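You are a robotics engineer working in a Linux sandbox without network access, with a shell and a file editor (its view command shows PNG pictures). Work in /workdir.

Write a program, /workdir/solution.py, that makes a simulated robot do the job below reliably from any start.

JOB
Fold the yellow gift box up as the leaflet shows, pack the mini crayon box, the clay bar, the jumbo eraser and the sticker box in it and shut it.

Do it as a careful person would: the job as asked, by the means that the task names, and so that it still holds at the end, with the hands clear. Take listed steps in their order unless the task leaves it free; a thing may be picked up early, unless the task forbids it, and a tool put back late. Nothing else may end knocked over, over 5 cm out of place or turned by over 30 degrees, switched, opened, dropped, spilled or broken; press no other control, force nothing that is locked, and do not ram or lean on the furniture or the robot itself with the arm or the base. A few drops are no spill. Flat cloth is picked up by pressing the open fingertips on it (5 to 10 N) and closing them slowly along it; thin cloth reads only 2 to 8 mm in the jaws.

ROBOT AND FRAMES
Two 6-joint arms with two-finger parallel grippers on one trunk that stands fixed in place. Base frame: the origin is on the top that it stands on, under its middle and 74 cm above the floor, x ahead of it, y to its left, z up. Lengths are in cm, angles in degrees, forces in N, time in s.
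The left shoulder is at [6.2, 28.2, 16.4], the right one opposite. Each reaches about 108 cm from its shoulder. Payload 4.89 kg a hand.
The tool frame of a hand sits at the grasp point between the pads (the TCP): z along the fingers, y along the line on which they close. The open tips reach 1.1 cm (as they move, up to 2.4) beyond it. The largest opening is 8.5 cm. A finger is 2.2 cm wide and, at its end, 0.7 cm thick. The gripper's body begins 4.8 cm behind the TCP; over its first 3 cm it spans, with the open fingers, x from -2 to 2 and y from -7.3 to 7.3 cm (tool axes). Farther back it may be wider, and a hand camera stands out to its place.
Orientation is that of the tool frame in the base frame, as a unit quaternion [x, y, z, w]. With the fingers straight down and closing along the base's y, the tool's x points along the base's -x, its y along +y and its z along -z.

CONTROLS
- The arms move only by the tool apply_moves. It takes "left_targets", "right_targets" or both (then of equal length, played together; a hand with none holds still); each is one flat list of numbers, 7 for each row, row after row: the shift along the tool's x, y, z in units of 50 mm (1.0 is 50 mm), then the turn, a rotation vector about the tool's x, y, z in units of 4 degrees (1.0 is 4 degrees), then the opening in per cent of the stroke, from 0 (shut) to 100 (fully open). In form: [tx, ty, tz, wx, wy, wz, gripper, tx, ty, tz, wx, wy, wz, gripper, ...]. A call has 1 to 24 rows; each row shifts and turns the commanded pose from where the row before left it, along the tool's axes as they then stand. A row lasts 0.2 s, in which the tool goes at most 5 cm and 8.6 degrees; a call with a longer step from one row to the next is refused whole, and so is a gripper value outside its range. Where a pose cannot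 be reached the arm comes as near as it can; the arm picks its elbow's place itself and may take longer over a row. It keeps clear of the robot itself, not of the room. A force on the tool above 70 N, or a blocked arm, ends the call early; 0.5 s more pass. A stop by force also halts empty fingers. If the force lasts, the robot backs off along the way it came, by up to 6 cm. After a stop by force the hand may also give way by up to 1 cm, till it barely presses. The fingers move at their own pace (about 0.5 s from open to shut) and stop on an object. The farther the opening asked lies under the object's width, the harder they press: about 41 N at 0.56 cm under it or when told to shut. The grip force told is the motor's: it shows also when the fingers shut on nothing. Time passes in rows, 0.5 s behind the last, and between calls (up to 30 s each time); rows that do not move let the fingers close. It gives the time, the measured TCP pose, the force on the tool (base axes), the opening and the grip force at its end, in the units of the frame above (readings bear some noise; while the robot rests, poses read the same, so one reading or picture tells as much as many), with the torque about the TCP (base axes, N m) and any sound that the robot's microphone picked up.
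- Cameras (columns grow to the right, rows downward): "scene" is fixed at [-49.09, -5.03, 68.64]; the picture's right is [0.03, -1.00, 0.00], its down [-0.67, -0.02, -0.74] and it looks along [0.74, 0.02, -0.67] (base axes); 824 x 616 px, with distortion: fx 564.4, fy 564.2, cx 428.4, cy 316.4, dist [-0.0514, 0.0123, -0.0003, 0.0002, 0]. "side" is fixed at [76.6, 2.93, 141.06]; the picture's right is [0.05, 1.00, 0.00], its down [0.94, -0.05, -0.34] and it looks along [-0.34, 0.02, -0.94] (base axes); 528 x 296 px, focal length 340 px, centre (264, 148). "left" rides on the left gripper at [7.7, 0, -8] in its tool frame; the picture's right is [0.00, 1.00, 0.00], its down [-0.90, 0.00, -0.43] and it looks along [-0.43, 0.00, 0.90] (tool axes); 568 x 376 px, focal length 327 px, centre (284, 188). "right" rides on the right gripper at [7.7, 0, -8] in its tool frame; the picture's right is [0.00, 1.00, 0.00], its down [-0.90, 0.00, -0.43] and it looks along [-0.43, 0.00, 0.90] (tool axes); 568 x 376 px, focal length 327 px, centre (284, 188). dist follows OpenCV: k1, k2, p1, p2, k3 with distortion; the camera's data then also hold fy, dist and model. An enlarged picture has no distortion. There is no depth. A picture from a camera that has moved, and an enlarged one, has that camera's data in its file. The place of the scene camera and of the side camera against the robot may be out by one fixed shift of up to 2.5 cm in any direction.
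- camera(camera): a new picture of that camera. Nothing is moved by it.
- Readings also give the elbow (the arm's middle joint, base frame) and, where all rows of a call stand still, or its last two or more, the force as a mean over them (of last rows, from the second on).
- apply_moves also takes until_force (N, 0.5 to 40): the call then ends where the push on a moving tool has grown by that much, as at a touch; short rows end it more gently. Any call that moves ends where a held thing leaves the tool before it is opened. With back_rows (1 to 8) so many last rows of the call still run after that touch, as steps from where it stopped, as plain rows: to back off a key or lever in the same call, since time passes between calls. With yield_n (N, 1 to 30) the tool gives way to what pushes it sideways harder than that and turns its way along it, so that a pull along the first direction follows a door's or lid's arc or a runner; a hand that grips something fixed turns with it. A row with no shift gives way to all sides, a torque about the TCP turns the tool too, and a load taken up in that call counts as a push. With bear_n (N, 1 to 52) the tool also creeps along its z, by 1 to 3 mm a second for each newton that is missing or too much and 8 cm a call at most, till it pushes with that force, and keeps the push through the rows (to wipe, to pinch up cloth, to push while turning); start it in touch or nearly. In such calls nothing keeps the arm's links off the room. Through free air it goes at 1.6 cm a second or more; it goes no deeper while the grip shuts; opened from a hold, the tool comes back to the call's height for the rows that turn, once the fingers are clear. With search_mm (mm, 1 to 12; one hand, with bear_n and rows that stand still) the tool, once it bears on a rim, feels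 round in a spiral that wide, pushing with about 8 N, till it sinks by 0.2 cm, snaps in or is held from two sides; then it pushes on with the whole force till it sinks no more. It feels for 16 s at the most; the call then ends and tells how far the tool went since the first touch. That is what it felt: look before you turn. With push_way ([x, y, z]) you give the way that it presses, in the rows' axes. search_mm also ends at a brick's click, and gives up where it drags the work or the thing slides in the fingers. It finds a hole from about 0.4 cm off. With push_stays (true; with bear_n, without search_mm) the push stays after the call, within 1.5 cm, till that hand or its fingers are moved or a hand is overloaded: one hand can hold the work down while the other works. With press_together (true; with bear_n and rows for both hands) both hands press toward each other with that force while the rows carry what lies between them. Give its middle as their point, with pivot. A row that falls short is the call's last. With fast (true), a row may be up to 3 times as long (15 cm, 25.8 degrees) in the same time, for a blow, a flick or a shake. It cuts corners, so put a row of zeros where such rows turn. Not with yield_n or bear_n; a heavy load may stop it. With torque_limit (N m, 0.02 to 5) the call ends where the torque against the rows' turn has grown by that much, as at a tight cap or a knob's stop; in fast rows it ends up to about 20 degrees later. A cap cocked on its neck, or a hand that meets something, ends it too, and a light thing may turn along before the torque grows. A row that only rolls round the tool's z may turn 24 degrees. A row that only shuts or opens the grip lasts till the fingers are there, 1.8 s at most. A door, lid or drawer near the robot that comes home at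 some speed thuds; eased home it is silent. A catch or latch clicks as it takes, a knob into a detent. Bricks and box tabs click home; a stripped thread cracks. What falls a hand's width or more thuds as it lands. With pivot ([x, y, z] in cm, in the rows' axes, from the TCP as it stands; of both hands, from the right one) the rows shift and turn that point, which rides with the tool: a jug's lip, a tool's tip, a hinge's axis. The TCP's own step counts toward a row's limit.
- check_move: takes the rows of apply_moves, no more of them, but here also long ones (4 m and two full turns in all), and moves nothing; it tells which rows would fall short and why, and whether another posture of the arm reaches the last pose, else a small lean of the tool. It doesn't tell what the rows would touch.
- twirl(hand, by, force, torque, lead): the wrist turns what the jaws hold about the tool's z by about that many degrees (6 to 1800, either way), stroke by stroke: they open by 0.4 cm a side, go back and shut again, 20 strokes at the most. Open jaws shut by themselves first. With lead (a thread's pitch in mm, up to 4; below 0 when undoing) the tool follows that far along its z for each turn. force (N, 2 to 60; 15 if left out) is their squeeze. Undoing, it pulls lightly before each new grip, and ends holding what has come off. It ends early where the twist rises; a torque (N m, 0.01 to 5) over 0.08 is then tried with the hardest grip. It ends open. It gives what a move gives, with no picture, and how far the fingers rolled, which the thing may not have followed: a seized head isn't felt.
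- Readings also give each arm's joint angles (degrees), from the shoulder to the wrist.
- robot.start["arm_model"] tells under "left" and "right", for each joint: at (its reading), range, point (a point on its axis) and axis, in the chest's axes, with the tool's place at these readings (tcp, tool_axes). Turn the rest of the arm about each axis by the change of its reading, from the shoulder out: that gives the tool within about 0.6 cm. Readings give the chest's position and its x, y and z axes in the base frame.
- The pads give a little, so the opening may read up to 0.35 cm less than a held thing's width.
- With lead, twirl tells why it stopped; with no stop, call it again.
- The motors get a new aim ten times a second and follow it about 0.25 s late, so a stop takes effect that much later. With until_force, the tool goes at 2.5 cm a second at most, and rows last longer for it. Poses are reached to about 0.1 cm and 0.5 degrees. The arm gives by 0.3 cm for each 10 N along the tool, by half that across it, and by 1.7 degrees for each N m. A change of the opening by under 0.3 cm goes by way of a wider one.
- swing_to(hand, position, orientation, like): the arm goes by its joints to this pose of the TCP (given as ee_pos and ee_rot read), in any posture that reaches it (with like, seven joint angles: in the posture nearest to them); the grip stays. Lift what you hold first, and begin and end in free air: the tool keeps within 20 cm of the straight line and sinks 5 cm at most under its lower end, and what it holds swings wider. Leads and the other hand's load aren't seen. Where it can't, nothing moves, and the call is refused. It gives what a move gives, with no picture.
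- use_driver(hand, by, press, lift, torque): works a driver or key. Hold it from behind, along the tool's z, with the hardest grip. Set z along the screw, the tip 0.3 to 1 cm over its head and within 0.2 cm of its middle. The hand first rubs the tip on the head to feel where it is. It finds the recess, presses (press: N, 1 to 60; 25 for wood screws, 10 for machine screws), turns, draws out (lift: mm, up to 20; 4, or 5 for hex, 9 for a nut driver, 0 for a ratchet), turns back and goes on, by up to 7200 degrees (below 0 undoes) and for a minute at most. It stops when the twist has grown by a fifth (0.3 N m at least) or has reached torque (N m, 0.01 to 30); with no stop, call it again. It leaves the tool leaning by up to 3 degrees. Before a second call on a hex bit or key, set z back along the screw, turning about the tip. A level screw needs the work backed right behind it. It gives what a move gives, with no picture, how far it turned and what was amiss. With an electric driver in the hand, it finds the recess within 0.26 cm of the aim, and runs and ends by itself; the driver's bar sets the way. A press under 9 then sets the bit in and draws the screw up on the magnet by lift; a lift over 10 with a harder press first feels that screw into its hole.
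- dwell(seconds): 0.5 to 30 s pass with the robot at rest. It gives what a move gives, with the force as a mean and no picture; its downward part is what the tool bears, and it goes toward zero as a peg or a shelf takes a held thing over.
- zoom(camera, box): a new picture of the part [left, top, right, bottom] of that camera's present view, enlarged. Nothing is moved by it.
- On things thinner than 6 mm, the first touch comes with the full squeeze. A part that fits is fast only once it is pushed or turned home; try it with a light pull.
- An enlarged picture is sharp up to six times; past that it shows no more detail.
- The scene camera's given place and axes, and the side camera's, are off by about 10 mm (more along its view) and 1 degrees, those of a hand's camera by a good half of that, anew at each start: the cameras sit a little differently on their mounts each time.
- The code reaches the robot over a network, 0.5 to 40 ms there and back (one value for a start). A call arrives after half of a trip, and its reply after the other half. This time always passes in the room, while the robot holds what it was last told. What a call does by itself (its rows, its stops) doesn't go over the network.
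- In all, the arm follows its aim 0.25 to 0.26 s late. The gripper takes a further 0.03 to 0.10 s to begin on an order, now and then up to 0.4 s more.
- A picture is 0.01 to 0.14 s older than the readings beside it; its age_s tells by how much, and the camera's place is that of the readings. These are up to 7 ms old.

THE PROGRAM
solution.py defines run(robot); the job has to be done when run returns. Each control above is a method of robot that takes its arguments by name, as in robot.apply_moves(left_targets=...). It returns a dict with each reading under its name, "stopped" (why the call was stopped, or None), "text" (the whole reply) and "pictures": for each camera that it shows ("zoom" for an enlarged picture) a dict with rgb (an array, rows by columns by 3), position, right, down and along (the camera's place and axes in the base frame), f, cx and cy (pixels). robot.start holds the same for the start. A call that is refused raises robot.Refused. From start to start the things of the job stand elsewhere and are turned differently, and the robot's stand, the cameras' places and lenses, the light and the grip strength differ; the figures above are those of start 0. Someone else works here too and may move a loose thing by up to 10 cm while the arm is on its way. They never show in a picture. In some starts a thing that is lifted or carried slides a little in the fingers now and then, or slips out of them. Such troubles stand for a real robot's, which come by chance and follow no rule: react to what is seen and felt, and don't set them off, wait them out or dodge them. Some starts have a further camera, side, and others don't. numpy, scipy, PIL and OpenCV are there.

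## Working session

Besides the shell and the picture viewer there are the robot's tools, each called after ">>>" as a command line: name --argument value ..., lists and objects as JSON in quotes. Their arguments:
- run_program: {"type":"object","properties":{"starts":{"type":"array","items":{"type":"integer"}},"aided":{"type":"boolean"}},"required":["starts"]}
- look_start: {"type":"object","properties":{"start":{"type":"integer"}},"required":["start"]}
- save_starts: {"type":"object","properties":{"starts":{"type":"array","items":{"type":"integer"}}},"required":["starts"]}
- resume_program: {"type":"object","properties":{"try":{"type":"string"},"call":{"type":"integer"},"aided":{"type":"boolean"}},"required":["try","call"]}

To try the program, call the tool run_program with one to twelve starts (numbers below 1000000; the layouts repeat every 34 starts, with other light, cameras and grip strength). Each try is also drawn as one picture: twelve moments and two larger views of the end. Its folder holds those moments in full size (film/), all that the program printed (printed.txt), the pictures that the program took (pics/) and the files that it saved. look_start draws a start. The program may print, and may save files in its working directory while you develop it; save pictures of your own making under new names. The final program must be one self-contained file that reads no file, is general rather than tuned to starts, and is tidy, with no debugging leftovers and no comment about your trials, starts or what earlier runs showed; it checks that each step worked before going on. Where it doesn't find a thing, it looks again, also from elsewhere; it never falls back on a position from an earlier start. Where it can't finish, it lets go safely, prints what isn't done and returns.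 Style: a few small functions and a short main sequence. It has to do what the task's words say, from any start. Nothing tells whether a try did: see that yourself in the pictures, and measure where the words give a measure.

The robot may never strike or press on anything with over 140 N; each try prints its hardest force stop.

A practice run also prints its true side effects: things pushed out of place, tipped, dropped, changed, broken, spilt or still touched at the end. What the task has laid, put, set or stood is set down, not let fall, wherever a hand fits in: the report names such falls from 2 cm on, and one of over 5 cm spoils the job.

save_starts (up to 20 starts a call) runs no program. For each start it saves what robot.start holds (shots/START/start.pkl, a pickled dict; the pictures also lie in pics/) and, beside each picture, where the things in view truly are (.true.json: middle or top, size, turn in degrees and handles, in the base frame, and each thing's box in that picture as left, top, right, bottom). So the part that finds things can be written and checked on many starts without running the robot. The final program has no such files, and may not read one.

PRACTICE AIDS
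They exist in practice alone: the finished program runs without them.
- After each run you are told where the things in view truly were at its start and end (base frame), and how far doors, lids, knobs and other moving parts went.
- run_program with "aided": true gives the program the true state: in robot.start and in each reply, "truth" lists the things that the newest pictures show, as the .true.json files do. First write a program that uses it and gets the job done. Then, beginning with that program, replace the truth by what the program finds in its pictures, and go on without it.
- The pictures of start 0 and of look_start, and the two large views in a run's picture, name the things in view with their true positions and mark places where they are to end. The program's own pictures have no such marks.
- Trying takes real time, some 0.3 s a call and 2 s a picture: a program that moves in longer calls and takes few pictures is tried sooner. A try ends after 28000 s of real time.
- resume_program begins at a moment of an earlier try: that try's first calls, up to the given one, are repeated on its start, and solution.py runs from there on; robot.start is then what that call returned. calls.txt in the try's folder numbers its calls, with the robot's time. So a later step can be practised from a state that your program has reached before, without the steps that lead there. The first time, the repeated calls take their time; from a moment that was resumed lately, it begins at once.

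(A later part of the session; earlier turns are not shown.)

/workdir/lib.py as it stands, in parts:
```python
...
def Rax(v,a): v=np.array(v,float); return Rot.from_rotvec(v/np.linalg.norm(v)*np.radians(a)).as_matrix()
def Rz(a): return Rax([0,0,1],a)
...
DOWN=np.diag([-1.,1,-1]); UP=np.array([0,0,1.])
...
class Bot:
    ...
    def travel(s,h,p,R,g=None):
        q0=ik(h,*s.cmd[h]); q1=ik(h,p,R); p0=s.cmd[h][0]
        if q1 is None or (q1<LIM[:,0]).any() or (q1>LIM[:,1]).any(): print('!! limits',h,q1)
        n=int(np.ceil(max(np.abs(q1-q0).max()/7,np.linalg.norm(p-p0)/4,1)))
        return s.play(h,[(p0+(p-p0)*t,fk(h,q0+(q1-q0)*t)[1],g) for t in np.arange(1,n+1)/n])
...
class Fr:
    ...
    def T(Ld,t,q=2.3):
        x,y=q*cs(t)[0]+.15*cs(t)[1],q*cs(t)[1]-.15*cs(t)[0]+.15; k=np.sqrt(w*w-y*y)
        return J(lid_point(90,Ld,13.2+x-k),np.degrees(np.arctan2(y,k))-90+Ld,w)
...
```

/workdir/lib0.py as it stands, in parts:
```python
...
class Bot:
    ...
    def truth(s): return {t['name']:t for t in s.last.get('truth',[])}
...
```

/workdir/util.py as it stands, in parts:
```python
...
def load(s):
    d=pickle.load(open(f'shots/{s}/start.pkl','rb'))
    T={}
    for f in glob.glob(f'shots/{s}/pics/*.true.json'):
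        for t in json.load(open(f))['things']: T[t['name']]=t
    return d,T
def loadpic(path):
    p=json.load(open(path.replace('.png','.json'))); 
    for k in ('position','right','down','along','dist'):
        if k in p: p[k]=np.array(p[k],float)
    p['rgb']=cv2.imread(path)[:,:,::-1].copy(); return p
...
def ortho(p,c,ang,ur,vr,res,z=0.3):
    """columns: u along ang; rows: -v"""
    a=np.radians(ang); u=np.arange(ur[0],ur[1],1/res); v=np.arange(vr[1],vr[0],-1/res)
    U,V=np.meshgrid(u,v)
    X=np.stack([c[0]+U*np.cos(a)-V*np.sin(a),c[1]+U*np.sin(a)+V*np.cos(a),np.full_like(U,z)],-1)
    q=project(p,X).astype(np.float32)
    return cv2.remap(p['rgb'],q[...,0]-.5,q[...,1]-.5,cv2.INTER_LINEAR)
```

View /tmp/a.png

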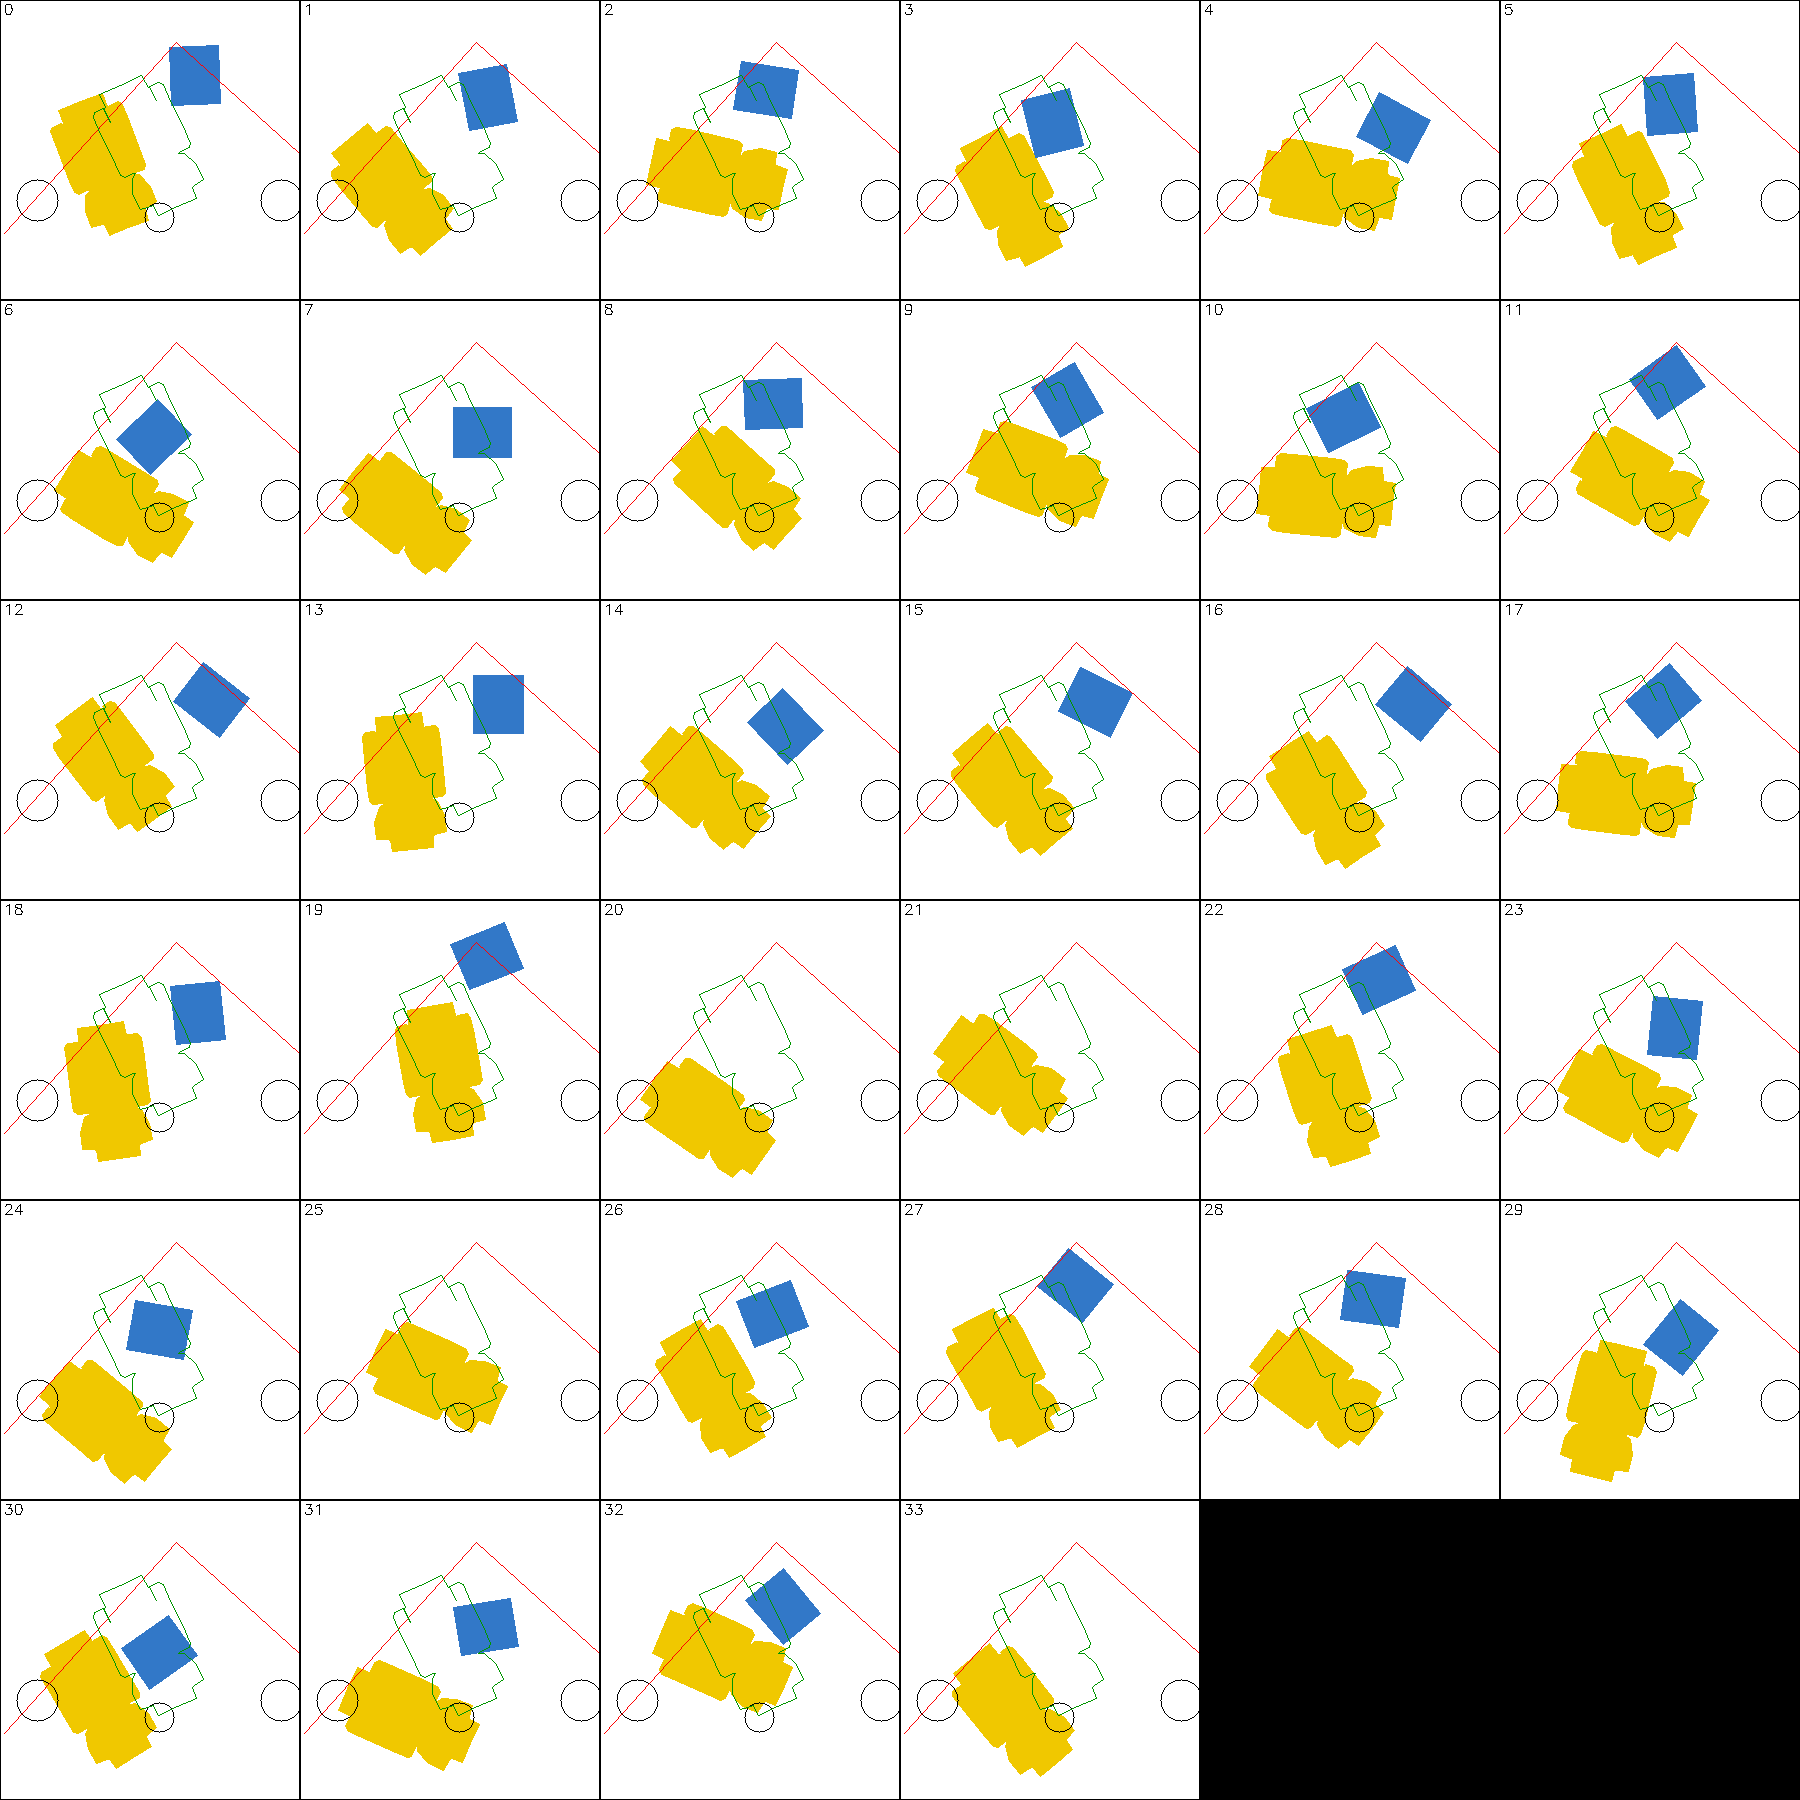

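```bash
cd /workdir && cat > solution.py <<'E'
exec(open('/workdir/lib.py').read())
import json
def run(robot):
    b=Bot(robot); T={}
    def view(x,y,z,yaw,h='right'):
        R=Rz(yaw)@DOWN@Rax([0,1,0],25.5); b.travel(h,np.array([x,y,z])-R@[7.7,0,-8],R,0)
        for t in robot.camera(camera=h).get('truth',[]): T[t['name']]=t
    view(39,-10,46,-90); view(20,12,48,-50)
    t=T['yellow gift box']; a=t['yaw']-90
    view(24,14,40,a-90); view(26,8,40,a+90)
    t=T['blue goods tray']; view(*t['centre'][:2],27,30)
    json.dump(T,open('truth.json','w'))
E
```

```text
(no output)
```

>>> run_program --starts '[20,25,21,33,6,19,29,44]' --aided true

```text
start 20: the program ran to its end; ended at 20 s after 11 calls; force stops 0; side effects: none; picture: runs/039_start20/film.png
truly, at the start (base frame, cm): yellow gift box middle [3.0, 22.3, 0.2], turned 145.0 degrees; mini crayon box middle [32.1, -12.4, 1.3], turned 143.0 degrees; yellow gift box inside top [2.9, 22.1, 0.3], turned 145.0 degrees; clay bar middle [24.9, -6.9, 1.3], turned 143.0 degrees; jumbo eraser middle [36.7, -6.2, 1.2], turned 143.0 degrees; sticker box middle [29.6, -0.8, 1.3], turned 143.0 degrees
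truly, at the end (base frame, cm): yellow gift box middle [3.0, 22.3, 0.2], turned 145.0 degrees; mini crayon box middle [32.1, -12.4, 1.3], turned 143.0 degrees; clay bar middle [24.9, -6.9, 1.3], turned 143.0 degrees; jumbo eraser middle [36.7, -6.2, 1.2], turned 143.0 degrees; sticker box middle [29.6, -0.8, 1.3], turned 143.0 degrees; blue goods tray middle [30.7, -6.7, 0.6], turned 143.0 degrees; yellow gift box left side middle [12.0, 15.9, 0.2], turned to 0.0 degrees (shut 90.0, open 0.0); yellow gift box left back ear middle [6.5, 8.1, 0.2], turned to 0.0 degrees (shut 90.0, open 0.0); yellow gift box left front ear middle [17.7, 23.8, 0.2], turned to -0.0 degrees (shut 90.0, open 0.0); yellow gift box back wall middle [-2.5, 14.5, 0.2], turned to -0.0 degrees (shut 90.0, open 0.0)
truly, parts that move: yellow gift box left side turns from 90 (shut) to 0 (open) degrees: 0 at the start, 0 to 0 on the way, 0 at the end; yellow gift box left front ear turns from 90 (shut) to 0 (open) degrees: -0 at the start, -0 to -0 on the way, -0 at the end; yellow gift box left back ear turns from 90 (shut) to 0 (open) degrees: 0 at the start, 0 to 0 on the way, 0 at the end; yellow gift box left lid wing turns from 90 (shut) to 0 (open) degrees: 0 at the start, 0 to 0 on the way, 0 at the end; yellow gift box front wall turns from 90 (shut) to 0 (open) degrees: -0 at the start, -0 to -0 on the way, -0 at the end; yellow gift box back wall turns from 90 (shut) to 0 (open) degrees: -0 at the start, -0 to -0 on the way, -0 at the end; yellow gift box wall top turns from 90 (shut) to 0 (open) degrees: -0 at the start, -0 to -0 on the way, -0 at the end; yellow gift box inner wall turns from 90 (shut) to 0 (open) degrees: 0 at the start, 0 to 0 on the way, 0 at the end
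!! right t16 ['right hand out of reach, approached as far as the arm can: row 12 (row 12: the arm would meet the other arm; short by 0.1 cm and 3.0 degrees)']

start 25: the program ran to its end; ended at 18 s after 11 calls; force stops 0; side effects: none; picture: runs/039_start25/film.png
truly, at the start (base frame, cm): yellow gift box middle [15.9, 13.1, 0.2], turned 156.0 degrees; mini crayon box middle [30.5, -12.2, 1.3], turned 63.0 degrees; yellow gift box inside top [15.8, 12.9, 0.3], turned 156.0 degrees; clay bar middle [34.6, -4.1, 1.3], turned 63.0 degrees; jumbo eraser middle [37.4, -15.7, 1.2], turned 63.0 degrees; sticker box middle [41.5, -7.6, 1.3], turned 63.0 degrees
truly, at the end (base frame, cm): yellow gift box middle [15.9, 13.1, 0.2], turned 156.0 degrees; mini crayon box middle [30.5, -12.2, 1.3], turned 63.0 degrees; yellow gift box inside top [15.8, 12.9, 0.3], turned 156.0 degrees; clay bar middle [34.6, -4.1, 1.3], turned 63.0 degrees; jumbo eraser middle [37.4, -15.7, 1.2], turned 63.0 degrees; sticker box middle [41.5, -7.6, 1.3], turned 63.0 degrees; blue goods tray middle [35.9, -9.8, 0.6], turned 63.0 degrees; yellow gift box left back ear middle [22.1, -0.1, 0.2], turned to 0.0 degrees (shut 90.0, open 0.0); yellow gift box left side middle [26.0, 8.5, 0.2], turned to 0.0 degrees (shut 90.0, open 0.0); yellow gift box left lid wing middle [17.3, -8.3, 0.2], turned to 0.0 degrees (shut 90.0, open 0.0); yellow gift box left front ear middle [30.0, 17.4, 0.2], turned to -0.0 degrees (shut 90.0, open 0.0); yellow gift box back wall middle [12.0, 4.3, 0.2], turned to -0.0 degrees (shut 90.0, open 0.0); yellow gift box lid middle [8.3, -3.9, 0.2], turned to 0.0 degrees (shut 90.0, open 0.0); yellow gift box lid flap middle [4.8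, -11.8, 0.2], turned to 0.0 degrees (shut 90.0, open 0.0); yellow gift box front wall middle [19.8, 21.8, 0.2], turned to -0.0 degrees (shut 90.0, open 0.0); yellow gift box wall top middle [20.9, 24.3, 0.2], turned to -0.0 degrees (shut 90.0, open 0.0)
truly, parts that move: yellow gift box left back ear turns from 90 (shut) to 0 (open) degrees: 0 at the start, 0 to 0 on the way, 0 at the end; yellow gift box left lid wing turns from 90 (shut) to 0 (open) degrees: 0 at the start, 0 to 0 on the way, 0 at the end; yellow gift box left side turns from 90 (shut) to 0 (open) degrees: 0 at the start, 0 to 0 on the way, 0 at the end; yellow gift box left front ear turns from 90 (shut) to 0 (open) degrees: -0 at the start, -0 to -0 on the way, -0 at the end; yellow gift box back wall turns from 90 (shut) to 0 (open) degrees: -0 at the start, -0 to -0 on the way, -0 at the end; yellow gift box front wall turns from 90 (shut) to 0 (open) degrees: -0 at the start, -0 to -0 on the way, -0 at the end; yellow gift box wall top turns from 90 (shut) to 0 (open) degrees: -0 at the start, -0 to -0 on the way, -0 at the end; yellow gift box inner wall turns from 90 (shut) to 0 (open) degrees: 0 at the start, 0 to 0 on the way, 0 at the end
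!! right t15 ['right hand out of reach, approached as far as the arm can: row 7 (row 7: the arm would meet the other arm; short by 0.1 cm and 4.0 degrees)']

start 21: the program ran to its end; ended at 19 s after 11 calls; force stops 0; side effects: none; picture: runs/039_start21/film.png
truly, at the start (base frame, cm): yellow gift box middle [18.2, 24.7, 0.2], turned 143.0 degrees; mini crayon box middle [35.0, -3.7, 1.3], turned -54.0 degrees; yellow gift box inside top [18.1, 24.6, 0.3], turned 143.0 degrees; clay bar middle [40.3, -11.0, 1.3], turned -54.0 degrees; jumbo eraser middle [28.8, -8.1, 1.2], turned -54.0 degrees; sticker box middle [34.0, -15.5, 1.3], turned -54.0 degrees; yellow gift box left front ear middle [32.9, 25.9, 0.2], turned to -0.0 degrees (shut 90.0, open 0.0); yellow gift box inner wall middle [27.2, 36.8, 0.2], turned to -0.0 degrees (shut 90.0, open 0.0)
truly, at the end (base frame, cm): yellow gift box middle [18.2, 24.7, 0.2], turned 143.0 degrees; mini crayon box middle [35.0, -3.7, 1.3], turned -54.0 degrees; yellow gift box inside top [18.1, 24.6, 0.3], turned 143.0 degrees; clay bar middle [40.3, -11.0, 1.3], turned -54.0 degrees; jumbo eraser middle [28.8, -8.1, 1.2], turned -54.0 degrees; sticker box middle [34.0, -15.5, 1.3], turned -54.0 degrees; blue goods tray middle [34.6, -9.5, 0.6], turned -54.0 degrees; yellow gift box left back ear middle [21.4, 10.5, 0.2], turned to 0.0 degrees (shut 90.0, open 0.0); yellow gift box left lid wing middle [14.9, 3.6, 0.2], turned to 0.0 degrees (shut 90.0, open 0.0); yellow gift box left side middle [27.1, 18.1, 0.2], turned to 0.0 degrees (shut 90.0, open 0.0); yellow gift box left front ear middle [32.9, 25.9, 0.2], turned to -0.0 degrees (shut 90.0, open 0.0); yellow gift box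 lid middle [7.1, 9.8, 0.2], turned to -0.0 degrees (shut 90.0, open 0.0); yellow gift box back wall middle [12.5, 17.0, 0.2], turned to -0.0 degrees (shut 90.0, open 0.0); yellow gift box lid flap middle [1.9, 2.9, 0.2], turned to 0.0 degrees (shut 90.0, open 0.0); yellow gift box inner wall middle [27.2, 36.8, 0.2], turned to -0.0 degrees (shut 90.0, open 0.0)
truly, parts that move: yellow gift box left front ear turns from 90 (shut) to 0 (open) degrees: -0 at the start, -0 to -0 on the way, -0 at the end; yellow gift box inner wall turns from 90 (shut) to 0 (open) degrees: -0 at the start, -0 to -0 on the way, -0 at the end; yellow gift box left back ear turns from 90 (shut) to 0 (open) degrees: 0 at the start, 0 to 0 on the way, 0 at the end; yellow gift box left lid wing turns from 90 (shut) to 0 (open) degrees: 0 at the start, 0 to 0 on the way, 0 at the end; yellow gift box left side turns from 90 (shut) to 0 (open) degrees: 0 at the start, 0 to 0 on the way, 0 at the end; yellow gift box back wall turns from 90 (shut) to 0 (open) degrees: -0 at the start, -0 to -0 on the way, -0 at the end; yellow gift box lid turns from 90 (shut) to 0 (open) degrees: -0 at the start, -0 to -0 on the way, -0 at the end; yellow gift box lid flap turns from 90 (shut) to 0 (open) degrees: 0 at the start, 0 to 0 on the way, 0 at the end
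!! right t16 ['right hand out of reach, approached as far as the arm can: row 12 (row 12: the arm would meet the other arm; short by 0.1 cm and 4.0 degrees)']

start 33: the program ran to its end; ended at 19 s after 11 calls; force stops 0; side effects: none; picture: runs/039_start33/film.png
truly, at the start (base frame, cm): yellow gift box middle [6.9, 19.4, 0.2], turned 129.0 degrees; mini crayon box middle [26.7, 0.4, 1.3], turned -68.0 degrees; yellow gift box inside top [6.8, 19.3, 0.3], turned 129.0 degrees; clay bar middle [30.1, -7.9, 1.3], turned -68.0 degrees; jumbo eraser middle [19.5, -2.5, 1.2], turned -68.0 degrees; sticker box middle [23.0, -10.9, 1.3], turned -68.0 degrees; yellow gift box left front ear middle [21.4, 16.8, 0.2], turned to -0.0 degrees (shut 90.0, open 0.0); yellow gift box inner wall middle [18.7, 28.8, 0.2], turned to 0.0 degrees (shut 90.0, open 0.0)
truly, at the end (base frame, cm): yellow gift box middle [6.9, 19.4, 0.2], turned 129.0 degrees; mini crayon box middle [26.7, 0.4, 1.3], turned -68.0 degrees; yellow gift box inside top [6.8, 19.3, 0.3], turned 129.0 degrees; clay bar middle [30.1, -7.9, 1.3], turned -68.0 degrees; jumbo eraser middle [19.5, -2.5, 1.2], turned -68.0 degrees; sticker box middle [23.0, -10.9, 1.3], turned -68.0 degrees; blue goods tray middle [25.0, -5.2, 0.6], turned -68.0 degrees; yellow gift box left side middle [13.8, 10.7, 0.2], turned to 0.0 degrees (shut 90.0, open 0.0); yellow gift box left front ear middle [21.4, 16.8, 0.2], turned to -0.0 degrees (shut 90.0, open 0.0); yellow gift box left back ear middle [6.4, 4.8, 0.2], turned to 0.0 degrees (shut 90.0, open 0.0); yellow gift box left lid wing middle [-1.6, -0.2, 0.2], turned to 0.0 degrees (shut 90.0, open 0.0); yellow gift box front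 wall middle [14.4, 25.4, 0.2], turned to -0.0 degrees (shut 90.0, open 0.0); yellow gift box wall top middle [16.6, 27.1, 0.2], turned to -0.0 degrees (shut 90.0, open 0.0); yellow gift box back wall middle [-0.6, 13.4, 0.2], turned to -0.0 degrees (shut 90.0, open 0.0); yellow gift box inner wall middle [18.7, 28.8, 0.2], turned to 0.0 degrees (shut 90.0, open 0.0); yellow gift box lid middle [-7.6, 7.8, 0.2], turned to 0.0 degrees (shut 90.0, open 0.0)
truly, parts that move: yellow gift box left front ear turns from 90 (shut) to 0 (open) degrees: -0 at the start, -0 to -0 on the way, -0 at the end; yellow gift box inner wall turns from 90 (shut) to 0 (open) degrees: 0 at the start, 0 to 0 on the way, 0 at the end; yellow gift box left side turns from 90 (shut) to 0 (open) degrees: 0 at the start, 0 to 0 on the way, 0 at the end; yellow gift box left back ear turns from 90 (shut) to 0 (open) degrees: 0 at the start, 0 to 0 on the way, 0 at the end; yellow gift box front wall turns from 90 (shut) to 0 (open) degrees: -0 at the start, -0 to -0 on the way, -0 at the end; yellow gift box wall top turns from 90 (shut) to 0 (open) degrees: -0 at the start, -0 to -0 on the way, -0 at the end; yellow gift box back wall turns from 90 (shut) to 0 (open) degrees: -0 at the start, -0 to -0 on the way, -0 at the end; yellow gift box right front ear turns from 90 (shut) to 0 (open) degrees: -0 at the start, -0 to -0 on the way, -0 at the end
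!! right t15 ['right hand out of reach, approached as far as the arm can: row 12 (row 12: the arm would meet the other arm; short by 0.1 cm and 4.0 degrees)']

start 6: the program ran to its end; ended at 22 s after 11 calls; force stops 0; side effects: none; picture: runs/039_start6/film.png
truly, at the start (base frame, cm): yellow gift box middle [7.2, 17.1, 0.2], turned 149.0 degrees; mini crayon box middle [28.3, -3.9, 1.3], turned 134.0 degrees; yellow gift box inside top [7.1, 16.9, 0.3], turned 149.0 degrees; clay bar middle [22.0, 2.6, 1.3], turned 134.0 degrees; jumbo eraser middle [33.8, 1.4, 1.2], turned 134.0 degrees; sticker box middle [27.6, 7.9, 1.3], turned 134.0 degrees; blue goods tray middle [27.8, 1.9, 0.6], turned 134.0 degrees; yellow gift box left front ear middle [21.7, 19.8, 0.2], turned to -0.0 degrees (shut 90.0, open 0.0); yellow gift box left side middle [16.7, 11.4, 0.2], turned to 0.0 degrees (shut 90.0, open 0.0)
truly, at the end (base frame, cm): yellow gift box middle [7.2, 17.1, 0.2], turned 149.0 degrees; mini crayon box middle [28.3, -3.9, 1.3], turned 134.0 degrees; yellow gift box inside top [7.1, 16.9, 0.3], turned 149.0 degrees; clay bar middle [22.0, 2.6, 1.3], turned 134.0 degrees; jumbo eraser middle [33.8, 1.4, 1.2], turned 134.0 degrees; sticker box middle [27.6, 7.9, 1.3], turned 134.0 degrees; blue goods tray middle [27.8, 1.9, 0.6], turned 134.0 degrees; yellow gift box left side middle [16.7, 11.4, 0.2], turned to 0.0 degrees (shut 90.0, open 0.0); yellow gift box left front ear middle [21.7, 19.8, 0.2], turned to -0.0 degrees (shut 90.0, open 0.0); yellow gift box left back ear middle [11.8, 3.2, 0.2], turned to 0.0 degrees (shut 90.0, open 0.0); yellow gift box left lid wing middle [6.1, -4.3, 0.2], turned to 0.0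 degrees (shut 90.0, open 0.0); yellow gift box front wall middle [12.1, 25.3, 0.2], turned to -0.0 degrees (shut 90.0, open 0.0); yellow gift box back wall middle [2.3, 8.9, 0.2], turned to -0.0 degrees (shut 90.0, open 0.0); yellow gift box wall top middle [13.5, 27.6, 0.2], turned to -0.0 degrees (shut 90.0, open 0.0); yellow gift box inner wall middle [14.9, 30.0, 0.2], turned to 0.0 degrees (shut 90.0, open 0.0); yellow gift box lid middle [-2.4, 1.1, 0.2], turned to 0.0 degrees (shut 90.0, open 0.0)
truly, parts that move: yellow gift box left front ear turns from 90 (shut) to 0 (open) degrees: -0 at the start, -0 to -0 on the way, -0 at the end; yellow gift box left side turns from 90 (shut) to 0 (open) degrees: 0 at the start, 0 to 0 on the way, 0 at the end; yellow gift box left back ear turns from 90 (shut) to 0 (open) degrees: 0 at the start, 0 to 0 on the way, 0 at the end; yellow gift box front wall turns from 90 (shut) to 0 (open) degrees: -0 at the start, -0 to -0 on the way, -0 at the end; yellow gift box back wall turns from 90 (shut) to 0 (open) degrees: -0 at the start, -0 to -0 on the way, -0 at the end; yellow gift box wall top turns from 90 (shut) to 0 (open) degrees: -0 at the start, -0 to -0 on the way, -0 at the end; yellow gift box left lid wing turns from 90 (shut) to 0 (open) degrees: 0 at the start, 0 to 0 on the way, 0 at the end; yellow gift box inner wall turns from 90 (shut) to 0 (open) degrees: 0 at the start, 0 to 0 on the way, 0 at the end
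!! right t17 ['right hand out of reach, approached as far as the arm can: row 16 (row 16: the arm would meet the other arm; short by 0.1 cm and 4.0 degrees)']

start 19: the program ran to its end; ended at 17 s after 11 calls; force stops 0; side effects: none; picture: runs/039_start19/film.png
truly, at the start (base frame, cm): yellow gift box middle [21.2, 7.2, 0.2], turned 100.0 degrees; mini crayon box middle [57.4, -4.0, 1.3], turned -68.0 degrees; yellow gift box inside top [21.0, 7.1, 0.3], turned 100.0 degrees; clay bar middle [60.8, -12.3, 1.3], turned -68.0 degrees; jumbo eraser middle [50.2, -6.9, 1.2], turned -68.0 degrees; sticker box middle [53.7, -15.2, 1.3], turned -68.0 degrees; blue goods tray middle [55.6, -9.5, 0.6], turned -68.0 degrees; yellow gift box inner wall middle [35.9, 9.9, 0.2], turned to 0.0 degrees (shut 90.0, open 0.0); yellow gift box wall top middle [33.3, 9.4, 0.2], turned to -0.0 degrees (shut 90.0, open 0.0); yellow gift box right front ear middle [28.8, 19.8, 0.2], turned to -0.0 degrees (shut 90.0, open 0.0); yellow gift box front wall middle [30.6, 8.9, 0.2], turned to -0.0 degrees (shut 90.0, open 0.0)
truly, at the end (base frame, cm): yellow gift box middle [21.2, 7.2, 0.2], turned 100.0 degrees; mini crayon box middle [57.4, -4.0, 1.3], turned -68.0 degrees; yellow gift box inside top [21.0, 7.1, 0.3], turned 100.0 degrees; clay bar middle [60.8, -12.3, 1.3], turned -68.0 degrees; jumbo eraser middle [50.2, -6.9, 1.2], turned -68.0 degrees; sticker box middle [53.7, -15.2, 1.3], turned -68.0 degrees; blue goods tray middle [55.6, -9.5, 0.6], turned -68.0 degrees; yellow gift box left front ear middle [32.8, -1.9, 0.2], turned to -0.0 degrees (shut 90.0, open 0.0); yellow gift box inner wall middle [35.9, 9.9, 0.2], turned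 to 0.0 degrees (shut 90.0, open 0.0); yellow gift box wall top middle [33.3, 9.4, 0.2], turned to -0.0 degrees (shut 90.0, open 0.0); yellow gift box front wall middle [30.6, 8.9, 0.2], turned to -0.0 degrees (shut 90.0, open 0.0); yellow gift box left side middle [23.2, -3.7, 0.2], turned to 0.0 degrees (shut 90.0, open 0.0); yellow gift box right front ear middle [28.8, 19.8, 0.2], turned to -0.0 degrees (shut 90.0, open 0.0)
truly, parts that move: yellow gift box inner wall turns from 90 (shut) to 0 (open) degrees: 0 at the start, 0 to 0 on the way, 0 at the end; yellow gift box wall top turns from 90 (shut) to 0 (open) degrees: -0 at the start, -0 to -0 on the way, -0 at the end; yellow gift box right front ear turns from 90 (shut) to 0 (open) degrees: -0 at the start, -0 to -0 on the way, -0 at the end; yellow gift box front wall turns from 90 (shut) to 0 (open) degrees: -0 at the start, -0 to -0 on the way, -0 at the end; yellow gift box left front ear turns from 90 (shut) to 0 (open) degrees: -0 at the start, -0 to -0 on the way, -0 at the end; yellow gift box left side turns from 90 (shut) to 0 (open) degrees: 0 at the start, 0 to 0 on the way, 0 at the end; yellow gift box left back ear turns from 90 (shut) to 0 (open) degrees: 0 at the start, 0 to 0 on the way, 0 at the end; yellow gift box right side turns from 90 (shut) to 0 (open) degrees: 0 at the start, 0 to 0 on the way, 0 at the end

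start 29: the program ran to its end; ended at 14 s after 10 calls; force stops 0; side effects: none; picture: runs/039_start29/film.png
truly, at the start (base frame, cm): yellow gift box middle [8.0, 16.6, 0.2], turned 76.0 degrees; mini crayon box middle [26.3, -1.8, 1.3], turned -39.0 degrees; yellow gift box inside top [7.8, 16.7, 0.3], turned 76.0 degrees; clay bar middle [33.3, -7.5, 1.3], turned -39.0 degrees; jumbo eraser middle [21.4, -7.7, 1.2], turned -39.0 degrees; sticker box middle [28.4, -13.4, 1.3], turned -39.0 degrees; blue goods tray middle [27.5, -7.5, 0.6], turned -39.0 degrees
truly, at the end (base frame, cm): yellow gift box middle [8.0, 16.6, 0.2], turned 76.0 degrees; mini crayon box middle [26.3, -1.8, 1.3], turned -39.0 degrees; yellow gift box inside top [7.8, 16.7, 0.3], turned 76.0 degrees; clay bar middle [33.3, -7.5, 1.3], turned -39.0 degrees; jumbo eraser middle [21.4, -7.7, 1.2], turned -39.0 degrees; sticker box middle [28.4, -13.4, 1.3], turned -39.0 degrees; blue goods tray middle [27.5, -7.5, 0.6], turned -39.0 degrees; yellow gift box left front ear middle [14.7, 3.5, 0.2], turned to -0.0 degrees (shut 90.0, open 0.0); yellow gift box inner wall middle [22.5, 12.9, 0.2], turned to 0.0 degrees (shut 90.0, open 0.0); yellow gift box wall top middle [19.9, 13.6, 0.2], turned to -0.0 degrees (shut 90.0, open 0.0); yellow gift box front wall middle [17.2, 14.3, 0.2], turned to -0.0 degrees (shut 90.0, open 0.0); yellow gift box left side middle [5.2, 5.9, 0.2], turned to 0.0 degrees (shut 90.0, open 0.0); yellow gift box right front ear middle [20.1, 24.9, 0.2], turned to -0.0 degrees (shut 90.0, open 0.0); yellow gift box left back ear middle [-4.0, 8.3, 0.2], turned to 0.0 degrees (shut 90.0, open 0.0); yellow gift box right side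 middle [10.7, 27.3, 0.2], turned to 0.0 degrees (shut 90.0, open 0.0); yellow gift box back wall middle [-1.3, 19.0, 0.2], turned to -0.0 degrees (shut 90.0, open 0.0)
truly, parts that move: yellow gift box inner wall turns from 90 (shut) to 0 (open) degrees: 0 at the start, 0 to 0 on the way, 0 at the end; yellow gift box wall top turns from 90 (shut) to 0 (open) degrees: -0 at the start, -0 to -0 on the way, -0 at the end; yellow gift box front wall turns from 90 (shut) to 0 (open) degrees: -0 at the start, -0 to -0 on the way, -0 at the end; yellow gift box left front ear turns from 90 (shut) to 0 (open) degrees: -0 at the start, -0 to -0 on the way, -0 at the end; yellow gift box right front ear turns from 90 (shut) to 0 (open) degrees: -0 at the start, -0 to -0 on the way, -0 at the end; yellow gift box left side turns from 90 (shut) to 0 (open) degrees: 0 at the start, 0 to 0 on the way, 0 at the end; yellow gift box right side turns from 90 (shut) to 0 (open) degrees: 0 at the start, 0 to 0 on the way, 0 at the end; yellow gift box back wall turns from 90 (shut) to 0 (open) degrees: -0 at the start, -0 to -0 on the way, -0 at the end
!! right t13 ['right hand out of reach, approached as far as the arm can: row 21 (row 21: the arm would meet the other arm; short by 0.1 cm and 4.0 degrees)']

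start 44: the program ran to its end; ended at 25 s after 12 calls; force stops 0; side effects: none; picture: runs/039_start44/film.png
truly, at the start (base frame, cm): yellow gift box middle [7.6, 17.4, 0.2], turned 174.0 degrees; mini crayon box middle [33.1, -0.1, 1.3], turned 116.0 degrees; yellow gift box inside top [7.5, 17.2, 0.3], turned 174.0 degrees; clay bar middle [29.1, 8.0, 1.3], turned 116.0 degrees; jumbo eraser middle [40.0, 3.3, 1.2], turned 116.0 degrees; sticker box middle [36.0, 11.4, 1.3], turned 116.0 degrees; blue goods tray middle [34.4, 5.6, 0.6], turned 116.0 degrees; yellow gift box left back ear middle [17.6, 6.7, 0.2], turned to 0.0 degrees (shut 90.0, open 0.0); yellow gift box left side middle [18.6, 16.2, 0.2], turned to 0.0 degrees (shut 90.0, open 0.0); yellow gift box left lid wing middle [15.6, -2.5, 0.2], turned to 0.0 degrees (shut 90.0, open 0.0); yellow gift box left front ear middle [19.6, 25.9, 0.2], turned to -0.0 degrees (shut 90.0, open 0.0); yellow gift box back wall middle [6.6, 7.8, 0.2], turned to -0.0 degrees (shut 90.0, open 0.0)
truly, at the end (base frame, cm): yellow gift box middle [7.6, 17.4, 0.2], turned 174.0 degrees; mini crayon box middle [33.1, -0.1, 1.3], turned 116.0 degrees; yellow gift box inside top [7.5, 17.2, 0.3], turned 174.0 degrees; clay bar middle [29.1, 8.0, 1.3], turned 116.0 degrees; jumbo eraser middle [40.0, 3.3, 1.2], turned 116.0 degrees; sticker box middle [36.0, 11.4, 1.3], turned 116.0 degrees; blue goods tray middle [34.4, 5.6, 0.6], turned 116.0 degrees; yellow gift box left back ear middle [17.6, 6.7, 0.2], turned to 0.0 degrees (shut 90.0, open 0.0); yellow gift box left side middle [18.6, 16.2, 0.2], turned to 0.0 degrees (shut 90.0, open 0.0); yellow gift box left lid wing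 middle [15.6, -2.5, 0.2], turned to 0.0 degrees (shut 90.0, open 0.0); yellow gift box left front ear middle [19.6, 25.9, 0.2], turned to -0.0 degrees (shut 90.0, open 0.0); yellow gift box back wall middle [6.6, 7.8, 0.2], turned to -0.0 degrees (shut 90.0, open 0.0); yellow gift box lid middle [5.6, -1.2, 0.2], turned to 0.0 degrees (shut 90.0, open 0.0); yellow gift box front wall middle [8.6, 26.9, 0.2], turned to -0.0 degrees (shut 90.0, open 0.0); yellow gift box wall top middle [8.8, 29.6, 0.2], turned to -0.0 degrees (shut 90.0, open 0.0); yellow gift box lid flap middle [4.7, -9.7, 0.2], turned to 0.0 degrees (shut 90.0, open 0.0)
truly, parts that move: yellow gift box left back ear turns from 90 (shut) to 0 (open) degrees: 0 at the start, 0 to 0 on the way, 0 at the end; yellow gift box left side turns from 90 (shut) to 0 (open) degrees: 0 at the start, 0 to 0 on the way, 0 at the end; yellow gift box left lid wing turns from 90 (shut) to 0 (open) degrees: 0 at the start, 0 to 0 on the way, 0 at the end; yellow gift box left front ear turns from 90 (shut) to 0 (open) degrees: -0 at the start, -0 to -0 on the way, -0 at the end; yellow gift box back wall turns from 90 (shut) to 0 (open) degrees: -0 at the start, -0 to -0 on the way, -0 at the end; yellow gift box lid turns from 90 (shut) to 0 (open) degrees: 0 at the start, 0 to 0 on the way, 0 at the end; yellow gift box front wall turns from 90 (shut) to 0 (open) degrees: -0 at the start, -0 to -0 on the way, -0 at the end; yellow gift box wall top turns from 90 (shut) to 0 (open) degrees: -0 at the start, -0 to -0 on the way, -0 at the end
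```

```bash
cd /workdir && ls runs/039_start20/pics | tr '\n' ' '; python3 - <<'E'
import cv2,glob,numpy as np
rows=[]
for s in (20,25,21,33,6,19,29,44):
    f=sorted(glob.glob(f'runs/039_start{s}/pics/*_right.png'))[-5:]
    rows.append(np.hstack([cv2.resize(cv2.imread(x),(340,225),interpolation=cv2.INTER_AREA) for x in f]))
cv2.imwrite('/tmp/a.png',np.vstack(rows))
E
```

```text
000_left.json 000_left.png 000_right.json 000_right.png 000_scene.json 000_scene.png 000_side.json 000_side.png 002_right.json 002_right.png 005_right.json 005_right.png 007_right.json 007_right.png 011_right.json 011_right.png 014_right.json 014_right.png 
```

View /tmp/a.png

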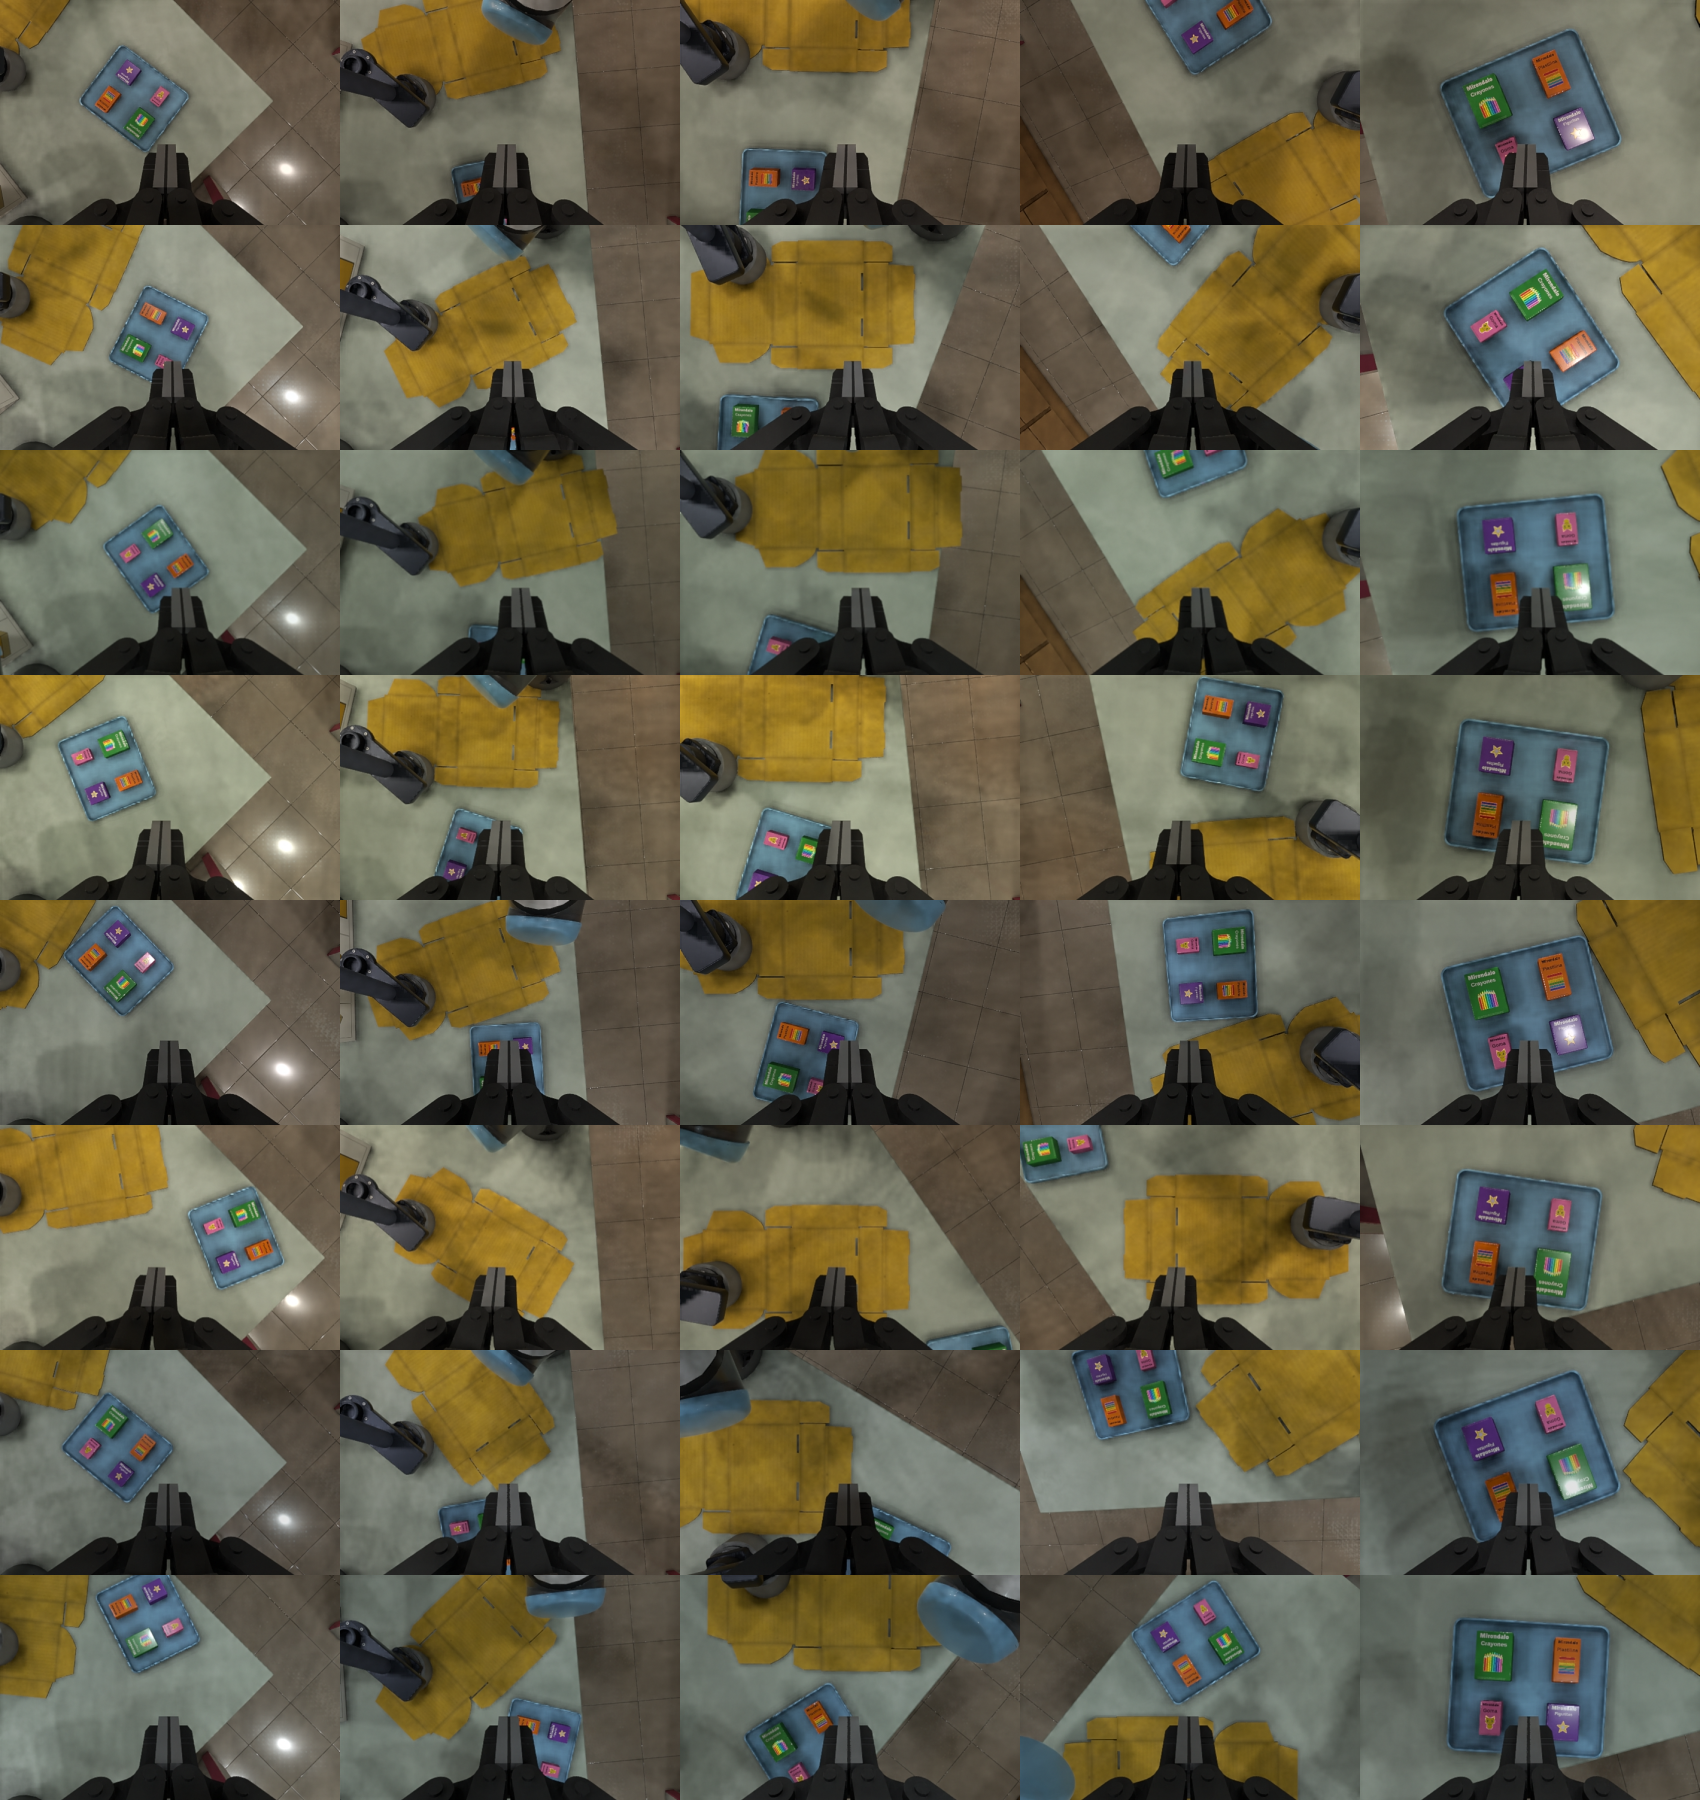

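```bash
cd /workdir
cat > o4.py <<'E'
from util import *
import sys
ims=[]
for s,k in ((19,-2),(25,-3),(29,-3)):
    f=sorted(glob.glob(f'runs/039_start{s}/pics/*_right.png'))[k]; p=loadpic(f); t=json.load(open(f'runs/039_start{s}/truth.json'))['yellow gift box']
    im=ortho(p,t['centre'],t['yaw']-90,(-31,20),(-15,15),20)[:,:,::-1].copy()
    ims.append(im)
    if s==19: print({k:v for k,v in p.items() if k!='rgb'})
# side camera zoom at high resolution
cv2.imwrite('/tmp/a.png',np.vstack(ims[:2]))
E
python3 o4.py; ls runs/004*/pics runs/003*/pics 2>/dev/null | head -30; cat o3.py | head -30
```

```text
{'position': array([25.89,  7.94, 40.07]), 'right': array([-0.9846, -0.1745,  0.0018]), 'down': array([-1.745e-01,  9.846e-01, -1.000e-04]), 'along': array([-1.8e-03, -4.0e-04, -1.0e+00]), 'f': 326.7, 'cx': 284.0, 'cy': 188.0, 'age_s': 0.043}
runs/004_start1/pics:
000_left.json
000_left.png
000_right.json
000_right.png
000_scene.json
000_scene.png
000_side.json
000_side.png
001_zoom.json
001_zoom.png
002_zoom.json
002_zoom.png
003_zoom.json
003_zoom.png
004_zoom.json
004_zoom.png
005_zoom.json
005_zoom.png
006_zoom.json
006_zoom.png
from util import *
tiles=[]
for s in range(34):
    d,T=load(s); P=d['pictures']; ims=[]
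    for c in ('side','scene'):
        if c in P:
            p=dict(P[c]); 
            for k in ('position','right','down','along'): p[k]=np.array(p[k])
            ims.append(ortho(p,(0,0),-42,(0,75),(-20,55),4,z=0))
    im=ims[0].copy(); m=im.sum(2)==0; im[m]=ims[-1][m]; im=im[:,:,::-1].copy()
    for x in (45,50,55,60): cv2.line(im,(x*4,0),(x*4,300),(0,0,255) if x==50 else (0,255,255),1)
    for t in (35,40,45): cv2.line(im,(0,(55-t)*4),(300,(55-t)*4),(0,0,255) if t==40 else (0,255,255),1)
    cv2.putText(im,str(s),(5,290),0,.7,(0,0,255),2); tiles.append(im)
tiles+=[tiles[0]*0]*1
cv2.imwrite('pics/t.png',np.vstack([np.hstack(tiles[i:i+7]) for i in range(0,35,7)]))
```

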